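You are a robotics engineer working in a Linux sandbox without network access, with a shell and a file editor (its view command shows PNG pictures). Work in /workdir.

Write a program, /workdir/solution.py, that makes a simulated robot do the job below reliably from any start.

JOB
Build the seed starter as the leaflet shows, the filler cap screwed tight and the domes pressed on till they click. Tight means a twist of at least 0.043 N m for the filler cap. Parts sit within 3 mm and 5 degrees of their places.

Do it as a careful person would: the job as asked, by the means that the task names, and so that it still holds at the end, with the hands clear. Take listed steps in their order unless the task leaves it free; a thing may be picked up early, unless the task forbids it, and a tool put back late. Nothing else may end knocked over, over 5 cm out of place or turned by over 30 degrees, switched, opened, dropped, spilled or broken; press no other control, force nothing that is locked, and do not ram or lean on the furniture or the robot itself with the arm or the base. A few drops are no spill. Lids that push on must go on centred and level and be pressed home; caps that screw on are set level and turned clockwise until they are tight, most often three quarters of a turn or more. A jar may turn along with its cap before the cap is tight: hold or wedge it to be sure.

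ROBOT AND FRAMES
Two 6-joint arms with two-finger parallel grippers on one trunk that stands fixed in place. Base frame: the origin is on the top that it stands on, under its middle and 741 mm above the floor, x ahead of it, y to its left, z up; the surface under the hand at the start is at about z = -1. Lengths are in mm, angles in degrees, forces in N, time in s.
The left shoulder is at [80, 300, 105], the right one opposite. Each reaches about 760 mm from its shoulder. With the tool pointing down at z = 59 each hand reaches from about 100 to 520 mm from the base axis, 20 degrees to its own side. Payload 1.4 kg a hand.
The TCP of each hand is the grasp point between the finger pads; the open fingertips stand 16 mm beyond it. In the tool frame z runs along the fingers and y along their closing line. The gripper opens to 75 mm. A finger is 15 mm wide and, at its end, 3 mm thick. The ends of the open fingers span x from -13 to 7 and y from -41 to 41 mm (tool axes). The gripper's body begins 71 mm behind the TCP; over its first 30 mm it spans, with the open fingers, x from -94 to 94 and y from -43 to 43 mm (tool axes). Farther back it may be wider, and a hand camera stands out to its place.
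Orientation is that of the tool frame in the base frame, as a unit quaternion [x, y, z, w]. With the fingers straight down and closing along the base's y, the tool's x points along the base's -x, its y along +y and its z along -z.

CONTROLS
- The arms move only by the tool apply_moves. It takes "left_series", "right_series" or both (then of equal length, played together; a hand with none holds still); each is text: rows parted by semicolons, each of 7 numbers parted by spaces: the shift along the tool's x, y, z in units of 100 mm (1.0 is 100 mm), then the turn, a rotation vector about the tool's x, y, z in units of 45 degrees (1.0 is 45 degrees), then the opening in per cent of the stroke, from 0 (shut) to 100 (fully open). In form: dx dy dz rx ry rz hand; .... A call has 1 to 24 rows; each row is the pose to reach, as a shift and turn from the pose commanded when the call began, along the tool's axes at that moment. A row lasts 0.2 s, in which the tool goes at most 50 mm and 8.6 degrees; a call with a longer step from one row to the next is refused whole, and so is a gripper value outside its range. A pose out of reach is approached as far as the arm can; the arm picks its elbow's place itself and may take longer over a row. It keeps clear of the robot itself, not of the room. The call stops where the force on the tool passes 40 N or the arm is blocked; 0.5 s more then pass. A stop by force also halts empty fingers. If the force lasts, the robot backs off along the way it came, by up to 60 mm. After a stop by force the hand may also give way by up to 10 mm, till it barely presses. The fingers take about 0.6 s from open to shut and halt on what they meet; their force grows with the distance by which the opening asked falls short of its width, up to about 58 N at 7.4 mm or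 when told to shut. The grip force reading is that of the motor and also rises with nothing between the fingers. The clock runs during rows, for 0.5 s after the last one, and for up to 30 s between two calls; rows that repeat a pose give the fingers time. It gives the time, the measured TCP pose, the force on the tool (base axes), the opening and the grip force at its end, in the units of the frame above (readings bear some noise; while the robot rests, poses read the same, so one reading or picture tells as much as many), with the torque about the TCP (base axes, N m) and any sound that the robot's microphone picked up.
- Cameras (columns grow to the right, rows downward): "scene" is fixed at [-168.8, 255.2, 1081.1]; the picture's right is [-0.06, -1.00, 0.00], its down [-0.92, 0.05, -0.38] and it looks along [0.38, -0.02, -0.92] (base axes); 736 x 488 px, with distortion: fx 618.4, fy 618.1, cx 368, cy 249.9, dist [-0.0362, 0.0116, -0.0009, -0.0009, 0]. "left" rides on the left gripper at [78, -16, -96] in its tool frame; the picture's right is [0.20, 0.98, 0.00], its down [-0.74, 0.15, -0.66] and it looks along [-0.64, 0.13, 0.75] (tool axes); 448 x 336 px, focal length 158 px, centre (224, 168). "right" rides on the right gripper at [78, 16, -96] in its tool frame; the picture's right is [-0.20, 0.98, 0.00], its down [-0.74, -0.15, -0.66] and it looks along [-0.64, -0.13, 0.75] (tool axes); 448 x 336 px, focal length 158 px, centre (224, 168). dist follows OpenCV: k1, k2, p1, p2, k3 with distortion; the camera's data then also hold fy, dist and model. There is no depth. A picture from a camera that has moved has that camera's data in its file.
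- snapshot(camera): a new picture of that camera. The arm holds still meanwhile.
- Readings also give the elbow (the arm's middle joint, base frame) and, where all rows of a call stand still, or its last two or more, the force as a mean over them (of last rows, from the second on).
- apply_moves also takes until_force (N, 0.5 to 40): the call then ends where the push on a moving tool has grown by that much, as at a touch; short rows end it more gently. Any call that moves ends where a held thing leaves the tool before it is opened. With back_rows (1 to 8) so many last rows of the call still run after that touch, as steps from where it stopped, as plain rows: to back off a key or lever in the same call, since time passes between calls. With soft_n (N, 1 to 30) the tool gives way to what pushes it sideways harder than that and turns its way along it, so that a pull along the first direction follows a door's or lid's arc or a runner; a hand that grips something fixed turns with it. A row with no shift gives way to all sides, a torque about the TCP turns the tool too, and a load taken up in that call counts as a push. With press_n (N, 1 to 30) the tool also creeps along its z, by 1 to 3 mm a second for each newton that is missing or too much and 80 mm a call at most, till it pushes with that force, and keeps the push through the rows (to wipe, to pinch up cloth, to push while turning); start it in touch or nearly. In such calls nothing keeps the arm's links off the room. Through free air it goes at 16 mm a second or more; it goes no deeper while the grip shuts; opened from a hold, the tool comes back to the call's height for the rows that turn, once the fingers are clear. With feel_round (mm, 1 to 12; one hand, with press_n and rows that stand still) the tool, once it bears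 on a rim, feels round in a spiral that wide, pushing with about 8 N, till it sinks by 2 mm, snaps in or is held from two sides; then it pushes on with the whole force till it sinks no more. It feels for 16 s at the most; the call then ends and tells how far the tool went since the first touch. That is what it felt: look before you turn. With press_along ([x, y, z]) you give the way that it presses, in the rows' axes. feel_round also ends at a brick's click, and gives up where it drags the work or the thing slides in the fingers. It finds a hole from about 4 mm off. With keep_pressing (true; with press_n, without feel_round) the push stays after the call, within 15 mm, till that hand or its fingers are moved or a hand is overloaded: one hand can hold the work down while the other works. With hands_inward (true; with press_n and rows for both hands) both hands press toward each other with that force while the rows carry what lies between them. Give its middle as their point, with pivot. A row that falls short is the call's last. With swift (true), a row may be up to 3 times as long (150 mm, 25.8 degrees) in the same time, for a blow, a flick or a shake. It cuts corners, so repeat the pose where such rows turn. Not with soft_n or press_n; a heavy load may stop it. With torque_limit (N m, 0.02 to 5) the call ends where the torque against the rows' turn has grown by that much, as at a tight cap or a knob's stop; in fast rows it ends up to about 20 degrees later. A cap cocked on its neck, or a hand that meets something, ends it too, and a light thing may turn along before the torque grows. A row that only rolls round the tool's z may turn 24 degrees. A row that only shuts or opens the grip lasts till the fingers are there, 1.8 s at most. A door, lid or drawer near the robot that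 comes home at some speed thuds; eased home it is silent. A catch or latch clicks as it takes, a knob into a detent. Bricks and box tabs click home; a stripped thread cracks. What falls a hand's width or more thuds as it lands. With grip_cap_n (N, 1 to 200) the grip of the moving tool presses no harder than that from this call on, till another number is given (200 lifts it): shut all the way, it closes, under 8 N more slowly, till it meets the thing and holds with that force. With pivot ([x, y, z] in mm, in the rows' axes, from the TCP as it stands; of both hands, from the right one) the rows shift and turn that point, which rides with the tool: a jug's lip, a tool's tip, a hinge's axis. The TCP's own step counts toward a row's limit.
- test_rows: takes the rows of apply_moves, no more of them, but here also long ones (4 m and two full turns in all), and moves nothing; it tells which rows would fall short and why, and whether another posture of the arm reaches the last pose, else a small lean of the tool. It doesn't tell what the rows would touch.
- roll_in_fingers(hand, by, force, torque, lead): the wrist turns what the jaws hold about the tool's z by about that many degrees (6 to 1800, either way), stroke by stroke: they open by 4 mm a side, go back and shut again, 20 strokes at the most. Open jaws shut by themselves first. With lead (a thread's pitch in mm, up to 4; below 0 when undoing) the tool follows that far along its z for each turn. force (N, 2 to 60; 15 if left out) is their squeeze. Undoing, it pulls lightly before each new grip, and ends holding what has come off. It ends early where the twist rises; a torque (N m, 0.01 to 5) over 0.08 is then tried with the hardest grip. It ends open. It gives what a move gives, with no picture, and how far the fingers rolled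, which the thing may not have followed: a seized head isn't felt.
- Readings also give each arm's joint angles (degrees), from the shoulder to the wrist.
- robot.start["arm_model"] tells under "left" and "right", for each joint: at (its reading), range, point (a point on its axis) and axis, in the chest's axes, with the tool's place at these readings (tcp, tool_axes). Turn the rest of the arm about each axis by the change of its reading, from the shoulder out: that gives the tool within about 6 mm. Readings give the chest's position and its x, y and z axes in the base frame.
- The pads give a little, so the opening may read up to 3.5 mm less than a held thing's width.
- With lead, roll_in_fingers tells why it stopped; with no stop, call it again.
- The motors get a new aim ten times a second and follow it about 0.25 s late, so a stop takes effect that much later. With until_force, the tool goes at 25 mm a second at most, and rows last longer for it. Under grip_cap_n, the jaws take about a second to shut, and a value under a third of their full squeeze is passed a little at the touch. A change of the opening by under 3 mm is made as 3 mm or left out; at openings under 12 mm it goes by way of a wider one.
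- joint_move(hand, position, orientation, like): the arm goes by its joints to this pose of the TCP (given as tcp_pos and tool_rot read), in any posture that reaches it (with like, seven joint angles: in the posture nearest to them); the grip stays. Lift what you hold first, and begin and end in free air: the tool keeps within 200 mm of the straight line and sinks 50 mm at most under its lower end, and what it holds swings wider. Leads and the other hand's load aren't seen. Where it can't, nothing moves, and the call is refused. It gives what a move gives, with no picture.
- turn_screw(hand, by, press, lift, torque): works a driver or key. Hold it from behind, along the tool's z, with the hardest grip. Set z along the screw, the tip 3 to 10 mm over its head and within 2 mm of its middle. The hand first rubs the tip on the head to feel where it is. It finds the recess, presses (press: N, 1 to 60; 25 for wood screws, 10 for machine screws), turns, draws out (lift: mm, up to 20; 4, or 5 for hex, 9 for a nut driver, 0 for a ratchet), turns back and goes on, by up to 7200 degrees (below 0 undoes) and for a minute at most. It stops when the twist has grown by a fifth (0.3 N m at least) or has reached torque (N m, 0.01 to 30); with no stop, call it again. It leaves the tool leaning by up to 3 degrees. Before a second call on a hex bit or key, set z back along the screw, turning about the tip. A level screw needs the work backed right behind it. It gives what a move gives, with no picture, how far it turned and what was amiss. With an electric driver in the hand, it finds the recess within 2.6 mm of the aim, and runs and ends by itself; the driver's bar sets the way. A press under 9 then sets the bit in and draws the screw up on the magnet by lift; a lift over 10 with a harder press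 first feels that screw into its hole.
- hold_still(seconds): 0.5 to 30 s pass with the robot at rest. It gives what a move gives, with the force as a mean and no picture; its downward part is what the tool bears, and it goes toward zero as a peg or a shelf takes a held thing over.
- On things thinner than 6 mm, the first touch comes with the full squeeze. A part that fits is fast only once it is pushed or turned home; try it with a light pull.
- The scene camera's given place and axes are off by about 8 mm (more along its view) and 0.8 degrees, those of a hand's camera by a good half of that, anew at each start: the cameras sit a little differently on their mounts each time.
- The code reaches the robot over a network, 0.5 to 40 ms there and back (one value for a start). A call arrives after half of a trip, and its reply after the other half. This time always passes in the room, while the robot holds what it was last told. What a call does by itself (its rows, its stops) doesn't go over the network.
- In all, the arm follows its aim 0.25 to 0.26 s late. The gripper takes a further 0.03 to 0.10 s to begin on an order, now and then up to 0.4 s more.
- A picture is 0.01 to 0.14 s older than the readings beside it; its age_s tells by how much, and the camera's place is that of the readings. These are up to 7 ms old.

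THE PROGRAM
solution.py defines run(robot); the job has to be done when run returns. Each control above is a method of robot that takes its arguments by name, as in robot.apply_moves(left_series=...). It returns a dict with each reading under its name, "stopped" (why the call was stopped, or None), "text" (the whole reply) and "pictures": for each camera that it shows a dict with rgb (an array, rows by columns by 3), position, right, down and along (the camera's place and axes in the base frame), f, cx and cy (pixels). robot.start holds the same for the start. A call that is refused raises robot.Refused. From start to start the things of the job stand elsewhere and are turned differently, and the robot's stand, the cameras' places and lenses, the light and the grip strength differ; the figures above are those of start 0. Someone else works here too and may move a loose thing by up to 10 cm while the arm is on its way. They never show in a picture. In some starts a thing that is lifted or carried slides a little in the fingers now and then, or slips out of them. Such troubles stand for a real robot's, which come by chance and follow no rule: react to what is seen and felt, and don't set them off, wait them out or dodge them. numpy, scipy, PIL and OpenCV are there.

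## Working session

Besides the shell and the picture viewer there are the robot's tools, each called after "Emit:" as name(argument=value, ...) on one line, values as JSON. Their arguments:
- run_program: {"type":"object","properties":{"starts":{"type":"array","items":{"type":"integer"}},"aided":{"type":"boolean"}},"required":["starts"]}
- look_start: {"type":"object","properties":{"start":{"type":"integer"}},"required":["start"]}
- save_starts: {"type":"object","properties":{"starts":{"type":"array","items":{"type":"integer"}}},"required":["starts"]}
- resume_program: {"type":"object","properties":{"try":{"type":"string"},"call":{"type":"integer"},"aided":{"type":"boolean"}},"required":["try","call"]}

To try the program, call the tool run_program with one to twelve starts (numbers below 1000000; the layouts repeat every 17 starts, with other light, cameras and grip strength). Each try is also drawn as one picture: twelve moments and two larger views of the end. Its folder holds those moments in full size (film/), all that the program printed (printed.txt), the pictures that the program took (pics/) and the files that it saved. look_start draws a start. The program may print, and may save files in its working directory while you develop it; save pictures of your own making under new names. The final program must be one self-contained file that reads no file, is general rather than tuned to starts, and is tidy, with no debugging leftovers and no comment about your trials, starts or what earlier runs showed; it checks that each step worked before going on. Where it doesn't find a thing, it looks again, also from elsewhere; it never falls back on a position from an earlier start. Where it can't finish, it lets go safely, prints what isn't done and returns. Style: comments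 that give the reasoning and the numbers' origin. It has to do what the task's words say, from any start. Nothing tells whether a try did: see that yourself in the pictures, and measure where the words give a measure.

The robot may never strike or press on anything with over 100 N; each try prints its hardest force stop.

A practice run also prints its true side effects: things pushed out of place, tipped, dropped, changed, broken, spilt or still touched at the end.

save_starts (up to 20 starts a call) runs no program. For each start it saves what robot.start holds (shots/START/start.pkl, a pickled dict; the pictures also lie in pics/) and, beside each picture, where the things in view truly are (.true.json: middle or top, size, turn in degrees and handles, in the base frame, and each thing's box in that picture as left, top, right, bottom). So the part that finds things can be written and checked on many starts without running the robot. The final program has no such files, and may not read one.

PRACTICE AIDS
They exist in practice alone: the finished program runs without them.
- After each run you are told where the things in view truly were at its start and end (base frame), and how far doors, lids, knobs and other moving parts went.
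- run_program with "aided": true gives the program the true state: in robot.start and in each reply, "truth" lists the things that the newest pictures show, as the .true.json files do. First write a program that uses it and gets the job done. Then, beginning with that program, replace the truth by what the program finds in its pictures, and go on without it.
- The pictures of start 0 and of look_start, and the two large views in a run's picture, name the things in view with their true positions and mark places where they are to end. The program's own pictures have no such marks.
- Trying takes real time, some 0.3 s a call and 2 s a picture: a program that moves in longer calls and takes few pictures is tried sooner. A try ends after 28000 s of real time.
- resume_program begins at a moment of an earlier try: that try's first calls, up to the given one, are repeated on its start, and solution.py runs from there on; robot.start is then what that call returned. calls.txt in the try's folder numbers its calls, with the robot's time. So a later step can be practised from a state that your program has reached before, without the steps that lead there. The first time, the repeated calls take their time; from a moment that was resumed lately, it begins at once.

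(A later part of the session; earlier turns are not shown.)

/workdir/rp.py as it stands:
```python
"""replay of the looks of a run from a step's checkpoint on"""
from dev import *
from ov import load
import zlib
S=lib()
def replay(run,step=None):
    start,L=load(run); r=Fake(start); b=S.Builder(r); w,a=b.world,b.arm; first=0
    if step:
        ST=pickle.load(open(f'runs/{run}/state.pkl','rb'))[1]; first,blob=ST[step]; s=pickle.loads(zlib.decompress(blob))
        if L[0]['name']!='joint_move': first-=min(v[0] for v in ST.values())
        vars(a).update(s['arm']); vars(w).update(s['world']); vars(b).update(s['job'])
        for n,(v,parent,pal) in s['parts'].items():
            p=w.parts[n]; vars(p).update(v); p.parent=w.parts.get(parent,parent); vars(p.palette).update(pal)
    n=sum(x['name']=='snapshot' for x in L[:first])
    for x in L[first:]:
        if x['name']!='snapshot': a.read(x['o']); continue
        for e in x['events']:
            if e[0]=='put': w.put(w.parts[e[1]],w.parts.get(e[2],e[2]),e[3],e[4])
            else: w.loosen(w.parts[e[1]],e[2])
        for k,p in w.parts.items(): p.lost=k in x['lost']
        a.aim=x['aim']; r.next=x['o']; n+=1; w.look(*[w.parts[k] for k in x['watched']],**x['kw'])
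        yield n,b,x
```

```bash
cd /workdir && cat src/g_job.py; cat ep.py; ls -la eps; cat /tmp/eps.txt
```

```text
# ---------------------------------------------------------------- the job

HOVER = 7.0  # mm over a mouth while aiming: corrections with a run-up dip by up to 5 mm
PROBE = 5.0  # mm by which a part is first let into its mouth; if it lands on the rim, that is under 10 N
# For each kind: how far over its seat it enters the mouth, how far in it is
# let go or pressed on, and the play (mm and degrees of turn) within which it is aimed.
Fit = namedtuple("Fit", "depth lowered play twist")
FITS = {
    "pump": Fit(7.9, 7.9, 0.6, 1.0),
    "deck": Fit(7.8, 7.8, 0.5, 0.25),
    "cap": Fit(12.7, 8.3, 0.5, 5),
    "basket": Fit(40.4, 40.4, 2.0, 5),
    "pellet": Fit(51.4, 41, 1.5, 5),
    "dome": Fit(6.3, 2.7, 0.5, 5),
    "mast": Fit(43.1, 43.1, 1.2, 1.2),
    "lamp": Fit(24, 24, 1.2, 1.2),
}
# Where a part is tried next if it has landed on the rim, in mm along the line
# of sight, along which the camera judges worst, and across it.
RETRIES = [(0, 0), (0, 0), (0.8, 0), (-0.8, 0), (0, 0.6), (0, -0.6), (1.7, 0), (-1.7, 0)]
# How a part that has jammed half way is rocked, in degrees about the tank's x and y.
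ROCKING = [(0, 0), (-3, 0), (3, 0), (0, 2.5), (0, -2.5), (-5, 0), (0, 0)]
# Where the TCP goes for a first picture of the whole kit, and where next if that shows too little.
OUTLOOKS = [(250, 340, 160), (230, 420, 170), (230, 250, 170)]
# Views that between them show the whole board: the hand's spot on it, heading and tilt.
VIEWS = [((0, -100, 140), 70, 0), ((130, -90, 125), 10, 20), ((190, -90, 110), -70, 0),
         ((40, -90, 120), -90, 0), ((-130, -110, 115), -30, 15), ((-200, -110, 105), 50, 0)]
# Rise of the wrist's torque (N m) that shows a tight cap: the 0.043 asked for,
# and more than the 0.04 by which the joints' friction wavers.
TIGHT = 0.1
TRIES = 6  # at each step


class Builder(Handler):
    """Goes through the leaflet's steps."""

    def survey(self):
        """Find the board, then look over it from all sides. That places the parts and calibrates arm and camera."""
        self.arm.retake(self.arm.solve(raised(self.arm.tool(self.arm.q), 20)))
        for outlook in OUTLOOKS:
            self.world = world = World(self.arm)
            self.follow([self.reach(pose(outlook, DOWN))])
            # The board lies crosswise within this arm's reach; the search covers all that is left to chance by that.
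            world.put(world.board, None, pose((345, 375, 0), rz(-90)), spread((25, 50, 0.01), (0.01, 0.01, 5)))
            if world.look(first=True) > 0.7:
                break
        else:
            raise Trouble("the kit is nowhere to be seen")
        for view in VIEWS:
            self.travel(world.where(world.board) @ hand_pose(*view), 30)
            world.look()

    def nose(self):
        """The point of the held part that goes in first, in tool axes."""
        return carry(self.held.place, LAMP_SLEEVE * self.world.scale * (self.held.kind == "lamp"))

    def nose_off(self, goal):
        """How far the held part's nose is from where it would be at a tool pose."""
        return carry(self.world.tool(), self.nose()) - carry(goal, self.nose())

    def leaning(self, goal, degrees, pivot=(0, 0, 0), shift=(0, 0, 0)):
        """A tool pose, leant about a point (from the held part's nose) and shifted, all in the tank's axes."""
        axes = self.world.where(self.world.parts["tank"])[:3, :3]
        about = pose(carry(goal, self.nose()) + axes @ pivot, axes)
        return about @ pose(shift, turn(np.radians([*degrees, 0]))) @ inv(about) @ goal

    def probe(self, goal, fit):
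        """Aim the held part from just over a mouth, then let it down. goal gives the tool's pose as last seen."""
        self.glide(raised(goal(), HOVER))
        for _ in range(2 if fit.play < 1 else 1):
            self.look()
            self.settle(goal(), self.nose(), fit.play, 2.5, (1.5, 1.5, fit.twist), short=HOVER)
        self.dip(self.nose_off(goal())[2] + PROBE, self.nose())

    def hook(self, goal, fit):
        """Start a square end where the mouth cannot be seen closely enough: leant so that
        one corner leads, it lands 4 mm to the safe side, slides till it catches and straightens up."""
        axes = self.world.where(self.world.parts["tank"])[:3, :3]
        side = 1 if self.held.kind == "lamp" else -1  # the sleeve goes over its mate, the mast into it
        corner, lean = side * np.array([10.3, 6.3, 0]) * self.world.scale, side * np.array([-12, 8])
        # The mast's top gives by some millimetres, as the mast is loose in its socket.
        give = np.array([-1, -2, 0]) * (side > 0)

        def tell(what):  # dev
            c = carry(inv(goal()), carry(goal(), self.nose()) + axes @ corner)  # dev
            note(what, axes.T @ (carry(self.world.tool(), c) - carry(goal(), c)), axes.T @ d6(offset(self.world.tool(), goal()))[3:], self.arm.force)  # dev

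        self.probe(lambda: self.leaning(goal(), lean, corner, (4, 3.5, -2) + give / 2), fit)
        tell('touch')  # dev
        slide = (axes @ (give - 3.5) - self.nose_off(goal())) * (1, 1, 0)
        self.push(axes @ (-1, -1, -1.5), self.nose(), slide, rows=8)
        tell('slid')  # dev
        self.glide(self.leaning(goal(), lean / 2, corner, (-1, -1, -10) + give), step=3, free=False)
        tell('half')  # dev
        self.glide(raised(goal(), -12), step=3, free=False)
        tell('upright')  # dev

    def work_in(self, goal, rocking):
        """Lean on the held part, rocking it if need be, till it is at the goal. 6 N cannot tip the tank."""
        for k, degrees in enumerate(rocking):
            if k:
                lead = max(self.nose_off(goal)[2] - 8, -2)
                self.glide(self.leaning(goal, degrees, shift=lead * Z), step=3, free=False)
            self.push(-6 * Z, self.nose())
            note('pushed', self.nose_off(goal)[2], self.arm.force)  # dev
            if self.nose_off(goal)[2] < 2.5:
                break
        if any(degrees):
            self.glide(raised(goal, -3), step=3, free=False)

    def insert(self, part, parent, seat):
        """Lower the held part into its mouth, trying again where it lands on the rim."""
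        world, fit = self.world, FITS[part.kind]
        square = part.kind in ("mast", "lamp")

        def at(height):
            return raised(world.where(parent) @ seat, fit.depth * world.scale + height) @ inv(part.place)

        self.travel(at(22))
        if part.kind != "lamp":
            self.look_at(world.parts["tank"])
        for along, across in RETRIES:
            sideways = world.tool()[:3, 1]
            aside = pose((along * np.cross(sideways, Z) + across * sideways) * (2 if square else 1))
            (self.hook if square else self.probe)(lambda: aside @ at(0), fit)
            self.look()
            note('probe', self.nose_off(at(0))[2], self.arm.force)  # dev
            if self.nose_off(at(0))[2] < 2.3 - min(PROBE, fit.lowered):  # 2.3 mm is what the arm's give may account for
                break
            self.dip(-HOVER, self.nose())
        else:
            raise Trouble(f"the {part.name} does not go in")
        down = at(-fit.lowered * world.scale)
        if fit.lowered > 15:
            self.glide(raised(down, -1), step=4, free=False)
        if self.nose_off(down)[2] > -1 and not square:
            self.dip(self.nose_off(down)[2] + 3, self.nose())
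        note('lowered', self.nose_off(down)[2], self.arm.force)  # dev
        if square or self.nose_off(down)[2] > 1.5:
            self.work_in(down, ROCKING if square else ROCKING[:1])
        # The smooth mast may have slid through the fingers unseen; the look after letting go settles that.
        if not -6 < self.nose_off(down)[2] < (7 if part.kind == "mast" else 3):
            raise Trouble(f"the {part.name} does not come to rest at its depth")

    def press(self, point, most):
        """Push down through a point of the tool, harder and harder. Returns whether there has been a click."""
        for force in range(10, most + 1, 5):
            if "snap" not in self.arm.sounds:
                self.push(-force * Z, point)
                note('press', force, self.arm.force)  # dev
        return "snap" in self.arm.sounds

    def click_on(self, dome, basket, seat):
        """Press the held dome home. The fingers may land on the basket first; then press on its top instead."""
        world, tip = self.world, np.array([4, 0, FINGERTIP])
        if self.press(self.nose(), 25):
            return self.let_go(basket, seat)
        self.let_go(basket, raised(seat, FITS["dome"].depth - FITS["dome"].lowered))
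        self.fingers(0)
        self.look_at(dome)
        top = pose(world.spot(dome, dome.box[1] * Z)[:3, 3], world.tool()[:3, :3]) @ pose(-tip)
        self.glide(raised(top, HOVER))
        self.settle(top, tip, 1.5, 2.5, 3, short=HOVER)
        self.dip(HOVER + 3, tip)
        if not self.press(tip, 35):
            raise Trouble(f"the {dome.name} has not clicked")
        world.put(dome, basket, seat, spread(0.3, 0.1))
        self.glide(backed(world.tool(), 20), free=False)
        self.open_by(60)

    def swing(self, cap, hold, degrees, sink=0):
        """Turn the hand about the cap's axis, clockwise from above, and return its pose.
        hold is the tool's pose on the cap, but for that turn."""
        axis, q, path = self.world.where(cap), self.world.joints(), []
        now = yaw_of(inv(axis) @ self.world.tool() @ inv(hold))
        for t in np.linspace(0, 1, 2 + int(abs(degrees) / 6))[1:]:
            q = self.reach(axis @ pose(-t * sink * Z, rz(now - t * degrees)) @ hold, q)
            path.append(q)
        self.follow(path, free=False)
        return axis @ pose(R=rz(now - degrees)) @ hold

    def screw(self, cap, deck, seat):
        """Turn the cap stroke by stroke until it is down on its seat and holds against the fingers.
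        The wrist rolls from 70 to about -75 degrees in each stroke, well inside its range."""
        world = self.world
        width, hold, twists = 2 * cap.box[1, 0] * world.scale, hand_pose(16 * Z) @ pose(2 * X), []
        if self.held:
            own_hold = inv(cap.place)
            world.put(cap, deck, raised(seat, FITS["cap"].depth - FITS["cap"].lowered), spread((0.3, 0.3, 1), 0.1))
            self.swing(cap, own_hold, self.arm.q[5] + 90, 2)
            self.relax()
            self.open_by(12)
        else:
            height = (world.where(cap) - world.where(deck) @ seat)[2, 3]
            world.put(cap, deck, raised(seat, height), spread((0.3, 0.3, 1), 0.1))
            self.arm.opening = width + 12
            self.travel(backed(world.where(cap) @ hold))
            self.look()
            self.glide(world.where(cap) @ hold)
        for _ in range(10):
            self.swing(cap, hold, self.arm.q[5] - 70)
            self.look()
            self.settle(self.swing(cap, hold, 4), across=1.0, height=2, degrees=(1.5, 1.5, 5), tries=5)
            self.shut_on(cap, width)
            stiff = False
            while self.arm.q[5] > -60 and not stiff:
                self.swing(cap, hold, 35, 1)
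                twists.append(self.arm.moment[2])
                stiff = twists[-1] - min(np.median(twists), 0.09) > TIGHT  # turning freely, the wrist reads up to 0.09
                note('turn', self.arm.q[5], (inv(world.tool()) @ world.where(cap))[:3, 3], self.arm.force, self.arm.moment * 100, self.arm.gap)  # dev
            self.relax()
            self.open_by(12)
            world.loosen(cap, spread((0.01, 0.01, 1.5), 0.01))
            self.look_at(cap)
            height = cap.place[2, 3] - seat[2, 3]
            note('cap', cap.place[:3, 3] / world.scale, tilt_of(cap.place), stiff)  # dev
            if stiff and height < 1:
                return self.glide(backed(world.tool()), free=False)
        raise Trouble("the cap does not get tight")

    def sits(self, part, parent, seat):
        """Whether a part is in its place. The deck is judged by its ends, as one alone may rest on the rim. For
        the cap and the domes, the twist and the click say more than a picture, so it is enough that they are near."""
        world = self.world
        T, goal = world.where(part), world.where(parent) @ seat
        marks = (part.box.mean(0) + np.outer((-120, 120), X) * (part.kind == "deck")) * world.scale
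        off = norm(carry(T, marks) - carry(goal, marks)).max()
        note('sits', part.edge_match, float(off), float(tilt_of(inv(goal) @ T))) if off < 20 else 0  # dev
        if part.kind in ("cap", "dome"):
            return off < 7 and (part.kind == "cap" or "snap" in self.arm.sounds)
        return off < 3 and tilt_of(inv(goal) @ T) < 5

    def fit(self, name, parent, spot, again):
        """One try at a step of the leaflet, from whatever state the last try has left."""
        world = self.world
        part, parent = world.parts[name], world.parts[parent]
        fit, seat = FITS[part.kind], pose(np.array(spot) * world.scale)
        for thing in world.parts.values():
            needed = thing in [part] + parent.chain()
            if thing.lost and needed or not thing.lost and thing.missed > 1 and thing.parent is world.board:
                self.find(thing)
            if thing.lost and needed:
                raise Trouble(f"the {thing.name} is nowhere to be seen")
        if self.held or not self.sits(part, parent, seat):
            if again and not self.held:
                self.inspect(world.parts["tank"])
            goal = raised(world.where(parent) @ seat, (fit.depth - fit.lowered) * world.scale + 2)
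            turned = seat @ inv(goal) @ self.fetch(part, goal)
            self.insert(part, parent, turned)
            if part.kind == "dome":
                self.click_on(part, parent, turned)
            elif part.kind != "cap":
                self.let_go(parent, turned)
        if part.kind == "cap":
            return self.screw(part, parent, seat)
        self.look_at(part)
        if part.edge_match < 0.6:
            self.inspect(part)
        if not self.sits(part, parent, seat):
            raise Trouble(f"the {part.name} does not sit in its place")
        if part.kind == "mast" and part.place[0, 0] < 0:
            part.place = part.place @ pose(R=rz(180))  # it looks the same so, and its axes say where the lamp points

    def back_off(self, trouble, put_down):
        """After a trouble, get the hand into free air."""
        world, part = self.world, self.held
        if part and isinstance(trouble, Slipped):
            T = inv(world.where(world.board)) @ world.where(part)
            world.put(part, world.board, pose(T[:3, 3] * (1, 1, 0), rz(yaw_of(T))), NUDGE)
            part.lost = True
        if self.held:
            self.glide(raised(world.tool(), FITS[part.kind].depth + 10), free=False)
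            if put_down:
                self.set_down()
        else:
            self.open_by(10)
            if self.reach(backed(world.tool()), world.joints(), strict=False) is not None:
                self.glide(backed(world.tool()), free=False)

    def recover(self, trouble, put_down):
        """Back off; that may meet with a trouble of its own."""
        for _ in range(3):
            try:
                return self.back_off(trouble, put_down)
            except Trouble as further:
                note('further', further)  # dev
                trouble = further

    def do(self, name, parent, spot):
        """Try a step until it is done, and return whether it is. After every second failure the part is set down
        and taken anew: the lamp head, which blinds the camera, after each; the mast, which hardly stands, at the end."""
        self.arm.sounds = ""
        for attempt in range(1, TRIES + 1):
            try:
                self.fit(name, parent, spot, attempt > 1)
                return True
            except Trouble as trouble:
                print(f"{name}: {trouble}")
                note(f"{name}: {trouble}")  # dev
                self.recover(trouble, attempt % {"lamp": 1, "mast": TRIES}.get(name, 2) == 0)
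        return False

    def withdraw(self):
        """Take the hand, empty, to the side of the board that leaves it more room."""
        world = self.world
        if self.held:  # it could not be brought to a free spot, so it is lowered onto what is under it
            points = carry(self.held.place, self.held.points * world.scale)
            gaps = self.clearance([raised(world.tool(), -mm) for mm in range(400)], points)
            self.glide(raised(world.tool(), -np.argmax(gaps < 1)), step=4, free=False)
            self.let_go(world.board, inv(world.where(world.board)) @ world.where(self.held))
        sides = [world.where(world.board) @ hand_pose((x, -110, 150)) for x in (-260, 260, -220, 220)]
        room = self.clearance(sides, self.extent()) - [100 * (self.reach(T, strict=False) is None) for T in sides]
        self.travel(sides[room.argmax()])


def run(robot):
    builder = Builder(robot)
    left = list(STEPS)
    try:
        builder.survey()
        while left and builder.do(*left[0]):
            left.pop(0)
        builder.withdraw()
    except Trouble as trouble:
        print(trouble)
    print("Not fitted: " + ", ".join(step[0] for step in left) if left else "The seed starter is built.")
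"""collect search episodes: world state at each look in which a part is lost, and the two after"""
from rp import *
import copy
os.makedirs('eps',exist_ok=True)
def dump(w):
    return dict(errors=w.errors.copy(),parts={n:(getattr(p.parent,'name',p.parent),p.place.copy(),p.lost,p.palette.own.astype('f4'),p.palette.other.astype('f4')) for n,p in w.parts.items()},
      q=w.arm.q.copy(),aim=w.arm.aim.copy(),gap=w.arm.gap,camera=w.view.camera,hidden=w.view.hidden)
for a in sys.argv[1:]:
    run,_,step=a.partition(':'); cur=None; out=[]; KN={}
    L=load(run)[1]; last=max(i for i,x in enumerate([x for x in L if x['name']=='snapshot'],1) if x.get('lost'))
    for n,b,x in replay(run,step or None):
        w=b.world; tr=x['o'].get('truth') or []
        KN.update({t['name']:t for t in tr if t['name'].endswith('tank')})
        if x['lost']:
            if cur is None or cur['name']!=x['lost'][0] or cur['after']: cur=dict(name=x['lost'][0],looks=[],after=0); out.append(cur)
        elif cur is not None:
            cur['after']+=1
            if cur['after']>3: cur=None
        if cur is not None: cur['looks'].append(dict(n=n,pic=x['o']['pictures']['left'],truth=tr+list(KN.values()),lost=bool(x['lost']),**dump(w)))
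        if n>last+3: break
    open(f'eps/{run}.z','wb').write(zlib.compress(pickle.dumps((load(run)[0],out))))
    print(run,[(e['name'],e['looks'][0]['n'],len(e['looks'])) for e in out],flush=True)
total 137148
drwxr-xr-x  2 agent agent     4096 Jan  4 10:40 .
drwxr-xr-x 12 agent agent     4096 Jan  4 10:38 ..
-rw-r--r--  1 agent agent  3268522 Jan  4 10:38 023_start32.z
-rw-r--r--  1 agent agent 10208339 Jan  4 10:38 024_start34.z
-rw-r--r--  1 agent agent  6988371 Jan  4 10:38 024_start35.z
-rw-r--r--  1 agent agent  3267120 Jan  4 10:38 025_start41.z
-rw-r--r--  1 agent agent  3710358 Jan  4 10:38 027_start43.z
-rw-r--r--  1 agent agent  3829406 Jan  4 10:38 027_start46.z
-rw-r--r--  1 agent agent  3688095 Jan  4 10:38 027_start52.z
-rw-r--r--  1 agent agent  6215954 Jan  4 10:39 029_start52.z
-rw-r--r--  1 agent agent 10889269 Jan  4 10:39 030_start52.z
-rw-r--r--  1 agent agent 13680420 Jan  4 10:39 031_start52.z
-rw-r--r--  1 agent agent 19599008 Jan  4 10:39 032_start52.z
-rw-r--r--  1 agent agent 29028908 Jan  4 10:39 033_start52.z
-rw-r--r--  1 agent agent  5808939 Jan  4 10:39 035_start59.z
-rw-r--r--  1 agent agent  3985501 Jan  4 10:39 035_start62.z
-rw-r--r--  1 agent agent  8319607 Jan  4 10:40 035_start63.z
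-rw-r--r--  1 agent agent  7909723 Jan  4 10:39 035_start64.z
022_start29:deck
023_start32:deck
024_start34:pump
024_start35:pump
025_start41:deck
027_start43:dome 1
027_start46:orange basket
027_start52:purple basket
029_start52:mast
030_start52:mast
031_start52:mast
032_start52:mast
033_start52:mast
035_start59:deck
035_start62:pellet 1
035_start63:purple basket
035_start64:deck
```

```bash
cd /workdir && cat src/b_kit.py src/e_move.py
```

```text
# ---------------------------------------------------------------- the kit
# The shapes were measured from hand camera pictures, for a tank 250 mm long.
# All parts share one scale, which is measured at run time. Each part's origin
# is under its middle; x runs along the tank toward the filler neck, y toward
# the mast's socket.

USUAL_SCALE = 0.97
HOLES = (-88.0, -26.0, 36.0)  # x of the deck's pod holes
NECK_X = 95.1
SOCKET = np.array([0.0, 66.6, 73.1])  # mouth of the tank's mast socket
BAY = np.array([88.1, 0.0, 13.0])  # mouth of the tank's pump bay
LAMP_SLEEVE = np.array([0.0, 37.7, 0.0])  # mouth of the lamp head's sleeve

SHAPES = {
    "board": [block((0, -55.2), 350.3, 150.1, -9, 0), block((251.2, -155.4), 96, 35, 0, 42.2),
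              block((251.2, -60.4), 96, 25, 0, 20), well((-190.3, 45), 11.4, 7, 7.4, 0, 35.2, 0.5, mute=[4])],
    "tank": [well((0, 0), 119.5, 49.5, 5.5, 0, 75, 5, mute=[4]),
             well(BAY[:2], 18.8, 15.7, 3.9, 5, BAY[2], 5.1, mute=[1, 4]),
             well(SOCKET[:2], 10.6, 6.6, 5, 0, SOCKET[2], 30, mute=[4])],
    "pump": [block((0, 0), 17.3, 14.5, 0, 29.7), Solid((0, 0), [(0, 29.7), (6.4, 29.7), (6.4, 64), (0, 64)])],
    "deck": [block((0, 0), 125, 55, 7.8, 12.2, holes=[(x, 19.3) for x in HOLES]),
             Solid((NECK_X, 0), [(0, 12.2), (13, 12.2), (13, 31.9), (8.6, 32.2), (8.6, 12.2)], mute=[4])]
            + [Solid((x, 0), [(20, 12.2), (19.2, 12.2), (18.8, 8), (20, 8)], mute=[0, 3]) for x in HOLES],
    "cap": [Solid((0, 0), [(0, 0.3), (17.5, 0.3), (17.3, 14.7), (0, 15.5)])],
    "basket": [Solid((0, 0), [(0, 0), (12, 0), (18, 40.4), (25.1, 40.4), (25.1, 48.6), (20.6, 48.6), (20.6, 54.1),
                              (19.4, 55.1), (15.8, 55.1), (10, 3), (0, 3)], mute=[5, 7, 9])],
    "pellet": [Solid((0, 0), [(0, 0), (10.1, 0), (14.1, 40.5), (14.2, 58.2), (3, 58.2), (0, 58.2)], mute=[2])],
    "dome": [Solid((0, 0), [(0, 0), (24.4, 0), (24.4, 19.9), (20.8, 26.4), (12.1, 30.3), (0, 31)])],
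    "mast": [block((0, 0), 9.3, 6, 0, 200), block((0, 0), 10, 5.3, 0, 200, mute=[1, 2])],
    "lamp": [block((0, -29.6), 100, 19.3, 0, 14.2), block((0, 8.5), 12.1, 20.8, 2, 13.9),
             block(LAMP_SLEEVE[:2], 14.3, 10.4, 0, 28)],
}

# Name, shape, rough colour (red, green, blue) and the spot (x, y, z, turn) at
# which the kit is laid out on its board. A spot only says where to look
# first: no part is touched before it has been seen.
PACKING = [
    ("tank", "tank", (105, 130, 108), (0, 0, 0, 0)),
    ("pump", "pump", (50, 90, 150), (-190.3, -155.2, 0, 0)),
    ("deck", "deck", (200, 190, 170), (0, -143.5, 0, 0)),
    ("cap", "cap", (35, 60, 110), (-190.3, -65.2, 0, 0)),
    ("yellow basket", "basket", (160, 135, 30), (185, -155.6, 2, 0)),
    ("purple basket", "basket", (80, 40, 95), (251, -155.6, 2, 0)),
    ("orange basket", "basket", (180, 80, 25), (317, -155.6, 2, 0)),
    ("mast", "mast", None, (-190.3, 45, 0, 0)),
    ("lamp", "lamp", (200, 190, 170), (-283.3, -54.9, 0, -90)),
]
PACKING += [(f"pellet {i + 1}", "pellet", (70, 48, 32), (185 + 66 * i, -60.5, 0, 0)) for i in range(3)]
PACKING += [(f"dome {i + 1}", "dome", (160, 165, 155), (185 + 66 * i, 34.7, 0, 0)) for i in range(3)]

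# The leaflet's steps in their order: the part, what it goes on, and its seat there.
BASKETS = ("yellow basket", "purple basket", "orange basket")
STEPS = [("pump", "tank", (BAY[0], 0, 5.1)), ("deck", "tank", (0, 0, 67.2)), ("cap", "deck", (NECK_X, 0, 19.5))]
STEPS += [(name, "deck", (x, 0, -28.2)) for name, x in zip(BASKETS, HOLES)]
STEPS += [(f"pellet {i + 1}", name, (0, 0, 3.7)) for i, name in enumerate(BASKETS)]
STEPS += [(f"dome {i + 1}", name, (0, 0, 48.8)) for i, name in enumerate(BASKETS)]
STEPS += [("mast", "tank", (0, SOCKET[1], 30)), ("lamp", "mast", (0, -LAMP_SLEEVE[1], 176))]

# The turn after which a part looks the same again; 0 for the round ones.
SYMMETRY = {"board": 360, "tank": 360, "pump": 360, "deck": 360, "mast": 180, "lamp": 360,
            "cap": 0, "basket": 0, "pellet": 0, "dome": 0}

# The ways in which a fallen part may lie on a level surface other than upright, and
# those in which a long one may lean on something, as turns from upright.
FALLEN = {"pump": [rx(90), ry(90)], "basket": [ry(72), ry(180)], "pellet": [ry(86), ry(180)],
          "cap": [ry(180)], "dome": [ry(180)], "mast": [rx(90), ry(90)]}
LEANING = dict.fromkeys(("deck", "lamp"), [rx(-55), rx(-25), rx(25), rx(55), ry(-18), ry(18)])
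LEANING["mast"] = [rx(65), rx(35)]

# ---------------------------------------------------------------- the hand

STROKE = 75.0
# The hand camera's rated place on the tool; its true place is found at run time.
MOUNT = pose((78.6, -16.2, -97.3), Rotation.from_matrix(
    [[0.2028, -0.7387, -0.6428], [0.9792, 0.1530, 0.1331], [0.0, -0.6565, 0.7543]]).as_matrix())
# A finger's corners as tool x, distance outward from its pad, tool z, measured
# from pictures at several openings: back root, back of the tip, front of the
# tip (inside, outside), knee, outer root, inner root.
FINGER = np.array([[-69.25, 3.24, -58.08], [-9.67, 0, 10.72], [5.75, -0.11, 16.31], [5.75, 3.08, 16.31],
                   [7.57, 7.29, -13.36], [6.21, 24.16, -50.93], [7.82, 3.18, -59.03]])
# Its cross-sections from the tip back: z at the front and back, x at the front and back, inner and outer face.
FINGER_SECTIONS = [(16.3, 10.7, 5.8, -9.7, 0, 3.1), (-13.4, -13.4, 7.6, -30.5, 1.2, 7.3),
                   (-51, -51, 8, -63, 2.9, 24.2), (-70, -70, 8, -75, 3.3, 25.5)]


def finger_hulls(gap):
    """Corners of the convex pieces of both fingers, in tool axes."""
    cuts = [np.array([(x, gap / 2 + y, z) for x, z in ((xf, zf), (xb, zb)) for y in (y0, y1)])
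            for zf, zb, xf, xb, y0, y1 in FINGER_SECTIONS]
    return [np.vstack(pair) * (1, side, 1) for pair in zip(cuts, cuts[1:]) for side in (-1, 1)]


def finger_outline(gap):
    """Points, tangents and outward ways on the fingers' silhouettes, in tool axes."""
    rows = []
    for side in (-1, 1):
        corners = (FINGER + (0, gap / 2, 0)) * (1, side, 1)
        sees_pad = gap > (15 if side > 0 else 40)
        edges = [(2, 3, 0, 2), (3, 4, 0, 10), (4, 5, 0, 20)]
        edges += [(0, 1, 0.25, 26), (1, 2, 0, 3)] if sees_pad else [(6, 2, 0.2, 20)] if 5 < gap < 25 else []
        for a, b, begin, n in edges:
            t = begin + (1 - begin) * (np.arange(n)[:, None] + 0.5) / n
            along = corners[b] - corners[a]
            points = corners[a] + t * along
            rows.append(np.stack([points, unit(along) + 0 * t, points - corners.mean(0)], 1))
    return np.concatenate(rows)


def lattice(low, high, step):
    """Points all over the surface of a box."""
    counts = np.maximum(2, np.ceil((np.array(high) - low) / step).astype(int) + 1)
    index = np.indices(counts).reshape(3, -1).T
    index = index[((index == 0) | (index == counts - 1)).any(1)]
    return low + index / (counts - 1) * (np.array(high) - low)


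# The gripper's body, its motor, the camera and the camera's bracket.
BODY = np.vstack([lattice((-94, -48, -110), (10, 48, -66), 24), lattice((-80, -36, -200), (-8, 36, -110), 30),
                  lattice((58, -38, -122), (98, 6, -76), 22), lattice((10, -30, -150), (60, 10, -110), 40)])


def hand_points(gap):
    """Points all over the hand, in tool axes, for keeping it clear of things.
    The fingers' backs need 30 % more room than they seem to."""
    t = np.linspace(0, 1, 6, endpoint=False)[:, None, None]
    fingers = np.vstack([(h[:4] + t * (h[4:] - h[:4])).reshape(-1, 3) for h in finger_hulls(gap)])
    fingers[:, 0] += 0.3 * np.minimum(fingers[:, 0], 0)
    return np.vstack([BODY, fingers])
# ---------------------------------------------------------------- moving about

DOWN = np.diag([-1.0, 1, -1])
SHOULDER, ELBOW = 1, 2
TUCKED = (-15, 105, 70, 90)  # the four middle joints with the hand drawn in and raised
# From small steps of each joint in free air: the least that it moves once it
# slips, and the scatter of where it then stops (degrees).
LEAST_STEP = np.array([0.3, 0.35, 0.7, 0.2, 0.2, 0.3])
SCATTER = np.array([0.12, 0.2, 0.25, 0.12, 0.08, 0.15])


def hand_pose(point, heading=0, tilt=0):
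    """A tool pose in a part's axes. At heading 0 the fingers close along x and the
    camera is in front; tilt swings the fingertips from straight down toward the back."""
    return pose(point, rz(90 + heading) @ ry(-tilt) @ DOWN)


def eased(n):
    """n fractions of a way, setting off and arriving gently."""
    return (1 - np.cos(np.pi * np.arange(1, n + 1) / n)) / 2


class Mover:
    """Moves the hand in the world's axes. Joint angles here are the true ones, not the readings."""

    def __init__(self, robot):
        self.arm = Arm(robot)
        self.world = World(self.arm)

    @property
    def held(self):
        return next((part for part in self.world.parts.values() if part.parent == HAND), None)

    def solve(self, T, seed=None):
        return self.arm.solve(inv(self.world.stand()) @ T, seed)

    def room(self, q):
        return -np.inf if q is None else self.arm.room(q - self.world.joint_error(q, 0))

    def reach(self, T, seed=None, strict=True):
        """Joint angles for a pose. High up the wrist cannot point straight down, so it may lean outward there."""
        side = unit(np.cross(T[:3, 3] - self.arm.points[0], Z))
        lean = 0
        while lean < 20 and (q := self.solve(nudged(T, np.r_[0, 0, 0, side * np.radians(lean)]), seed)) is not None:
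            if self.room(q) > 1.8:
                return q
            lean += max(0.2, 0.6 * (2 - self.room(q)))
        if strict:
            raise Trouble("the pose is out of reach")
        return None

    def extent(self):
        """Points all over the hand and what it holds, in tool axes."""
        points = hand_points(self.arm.gap)
        if self.held:
            points = np.vstack([points, carry(self.held.place, self.held.points * self.world.scale)])
        return points

    def clearance(self, tools, points, ignore=()):
        """For each tool pose, how far its points are from everything that stands about."""
        world = self.world
        P = np.concatenate([carry(T, points) for T in tools])
        on_board = carry(inv(world.where(world.board)), P)
        # The leaflet leans back behind the board. The robot's camera pole is wider at its foot, as wide as the arm's.
        leaflet = np.maximum(0.89 * (112 * world.scale + 0.51 * on_board[:, 2] - on_board[:, 1]), on_board[:, 2] - 280)
        pole = norm(P[:, :2])
        feet = np.minimum(pole - 70, norm(P[:, :2] - self.arm.points[0, :2]) - 45)
        d = np.min([leaflet, P[:, 2] + 9 * world.scale, pole - 30, np.maximum(feet, P[:, 2] - 110)], 0)
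        for part in world.parts.values():  # one that is lost may well be near where it was
            if part.in_hand or part in ignore:
                continue
            local = carry(inv(world.where(part)), P) / world.scale
            near = ((local > part.box[0] - 45) & (local < part.box[1] + 45)).all(1)
            for solid in part.solids if near.any() else ():
                d[near] = np.minimum(d[near], solid.distance(local[near]) * world.scale)
        return np.minimum(d.reshape(len(tools), -1).min(1), 40)

    def aim_for(self, q, way):
        lead = self.arm.lag(q, way)
        return q - self.world.joint_error(q, lead) + lead

    def follow(self, path, free=True, rest=2, **options):
        """Go through joint angles, one a row. A joint that need not move keeps its aim, and so stays stuck."""
        arm = self.arm
        if not arm.aim_known:
            arm.retake(arm.q)
        before, at, aim, aims = arm.q, self.world.joints(), arm.aim, []
        run = np.zeros(6)  # how far each joint has gone since it last turned back
        for q in path:
            step = np.where(np.abs(q - at) > 0.02, q - at, 0)
            run, at = np.where(step * run < 0, 0, run) + step, at + step
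            aim = np.where(step != 0, self.aim_for(at, np.sign(run)), aim)
            aims.append(aim)
        arm.send(aims + [aim] * rest, **options)
        if free:
            arm.learn_lag(before, np.sign(run) * (np.abs(run) > 1.3 * LEAST_STEP))

    def glide(self, goal, step=6.0, free=True):
        """Move the tool in a straight line, by about step mm a row."""
        start, q = self.world.tool(), self.world.joints()
        d = offset(goal, start)
        path = []
        for t in eased(3 + int(max(norm(d[:3]), 200 * norm(d[3:])) / step)):
            q = self.reach(nudged(start, t * d), q)
            path.append(q)
        self.follow(path, free)

    def lifted(self, q, degrees, joint):
        """Joint angles with the hand raised by one joint or, with none given, straight up by 5 mm a degree."""
        if joint is not None or not degrees:
            return q - degrees * (np.arange(6) == joint)
        higher = self.reach(raised(self.world.stand() @ self.arm.tool(q), 5 * degrees), q, strict=False)
        return q if higher is None else higher

    def route(self, q0, q1, margin):
        """The straight way in the joints, with the hand raised wherever something is near. None if that fails.
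        The shoulder alone raises it highest, but also swings it outward, so other ways are tried next."""
        stand, points = self.world.stand(), self.extent()

        def clear(angles):
            # Height counts as well, since something may have been put in the way unseen.
            tools = [stand @ self.arm.tool(q) for q in angles]
            return np.c_[self.clearance(tools, points), [carry(T, points)[:, 2].min() / 3 for T in tools]]

        n = 3 + int(np.abs((q1 - q0) / [2.5, 2.5, 2.5, 4, 4, 6]).max())
        line = np.linspace(q0, q1, n)
        unraised = clear(line)
        ramp = 4 * np.arange(n)[:, None]
        need = np.minimum(margin, np.minimum(unraised[0] + ramp, unraised[-1] + ramp[::-1]))
        least = need - np.clip(need / 2, 1, 8)
        for joint in (SHOULDER, None, ELBOW):
            lift, have = np.zeros(n), unraised.copy()
            while (low := np.flatnonzero((have < need).any(1))).size and lift.max() < 50:
                lift[low] += 2
                have[low] = clear([self.lifted(line[i], lift[i], joint) for i in low])
            # One smooth arch over all the humps, with a leg up to it and a leg down from it.
            for _ in range(n * n):
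                lift[1:-1] = np.maximum(lift[1:-1], (lift[:-2] + lift[2:]) / 2)
            stops = [(0, up) for up in np.arange(0, lift[1] + 0.1, 2)] + list(enumerate(lift))[1:-1]
            stops += [(n - 1, up) for up in np.arange(0, lift[-2] + 0.1, 2)[::-1]]
            path = np.array([self.lifted(line[i], up, joint) for i, up in stops])
            if (clear(path) > least[[i for i, _ in stops]]).all() and min(map(self.room, path[1:])) > 0:
                note('route by', joint) if joint != SHOULDER else 0  # dev
                return path
        return None

    def travel(self, goal, margin=22):
        """Take the hand to a pose in free air, round whatever is in the way."""
        q0, q1 = self.world.joints(), self.reach(goal)
        path = self.route(q0, q1, margin)
        if path is None:
            note('route tucked')  # dev
            # Drawn in and raised, the hand passes in front of the tallest things.
            stops = [q0, *(np.r_[q[0], TUCKED, q[5]] for q in (q0, q1)), q1]
            legs = [self.route(a, b, margin) for a, b in zip(stops, stops[1:])]
            if any(leg is None for leg in legs):
                raise Trouble("there is no free way")
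            path = np.vstack(legs)
        far = np.r_[0, np.cumsum(norm(np.diff(path, axis=0) / [5, 5, 5, 6, 6, 6]) + 1e-6)]
        at = eased(3 + int(far[-1] * 1.1)) * far[-1]
        self.follow(np.array([np.interp(at, far, angles) for angles in path.T]).T)

    def settle(self, goal, point=(0, 0, 0), across=1.0, height=1.5, degrees=1.5, tries=8, short=0):
        """Bring a point of the tool to where it is at the goal, using as few joints as will do:
        each one that moves adds its scatter. Returns whether it got within the tolerances.
        With short, it stops so much higher, on the arc along which a dip reaches the goal."""
        scaled = np.diag(1 / np.r_[across, across, height, np.radians(degrees) * np.ones(3)])
        if short:
            arc = self.arm.jacobian(self.world.joints(), point)[:, 1]
            scaled[:2, 2] = -arc[:2] / arc[2] / across
            goal = nudged(goal @ pose(point), short * arc / arc[2]) @ inv(pose(point))
        for left in range(tries, -1, -1):
            miss = scaled @ offset(goal @ pose(point), self.world.tool() @ pose(point))
            if np.abs(miss).max() < 1 or not left:
                return np.abs(miss).max() < 1
            q = self.world.joints()
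            J = scaled @ self.arm.jacobian(q, point)
            options = []
            for chosen in np.indices([2] * 6).reshape(6, -1).T[1:]:
                step = np.linalg.lstsq(J * chosen, miss, rcond=None)[0] * chosen
                remains = (miss - J @ step) ** 2 + (J * J) @ (chosen * SCATTER ** 2)
                options.append(((remains ** 2).sum(), step))
            step = min(options, key=first_item)[1]
            # A step too small to break a joint loose is taken with a run-up.
            run_up = np.sign(step) * 1.7 * LEAST_STEP * (np.abs(step) < 1.3 * LEAST_STEP)
            self.follow([q - run_up] * (3 if run_up.any() else 0) + [q + step])
            if np.abs(q + step - self.world.joints()).max() > 1.3:
                return False  # something is in the way

    def steps_for(self, shift, point, joints):
        """Steps of some joints that shift a point of the tool along as many world axes ({axis: mm}).
        The other joints stay stuck, so they add no scatter."""
        step = np.zeros(6)
        J = self.arm.jacobian(self.world.joints(), point)
        step[joints] = np.linalg.solve(J[np.ix_(list(shift), joints)], list(shift.values()))
        return step

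    def dip(self, mm, point):
        """Lower a point of the tool by the shoulder alone."""
        q, step = self.world.joints(), self.steps_for({2: -mm}, point, [SHOULDER])
        self.follow([q + t * step for t in eased(5)], free=False)

    def push(self, force, point=(0, 0, 0), slide=(0, 0, 0), rows=4):
        """Lean on what the tool touches with a force (N, world axes) through a point of the tool, sliding
        by so many mm. Each joint's spring is wound up by its share, so the hand is not driven elsewhere."""
        q, step = self.world.joints(), self.steps_for(dict(enumerate(slide)), point, [0, 1, 3])
        wound = np.degrees(self.arm.jacobian(q, point)[:3].T) @ force / 1000 / STIFFNESS
        lead = wound + self.arm.lag(q, np.where(step != 0, np.sign(step), np.clip(wound / 0.5, -1, 1)))
        aim = q + step - self.world.joint_error(q, lead) + lead
        self.arm.send([self.arm.aim + t * (aim - self.arm.aim) for t in [*eased(rows), 1]])

    def relax(self):
        self.push(np.zeros(3), rows=2)

    def fingers(self, opening, **options):
        self.arm.opening = np.clip(opening, 0, STROKE)
        self.arm.send([self.arm.aim] * 3, **options)
```

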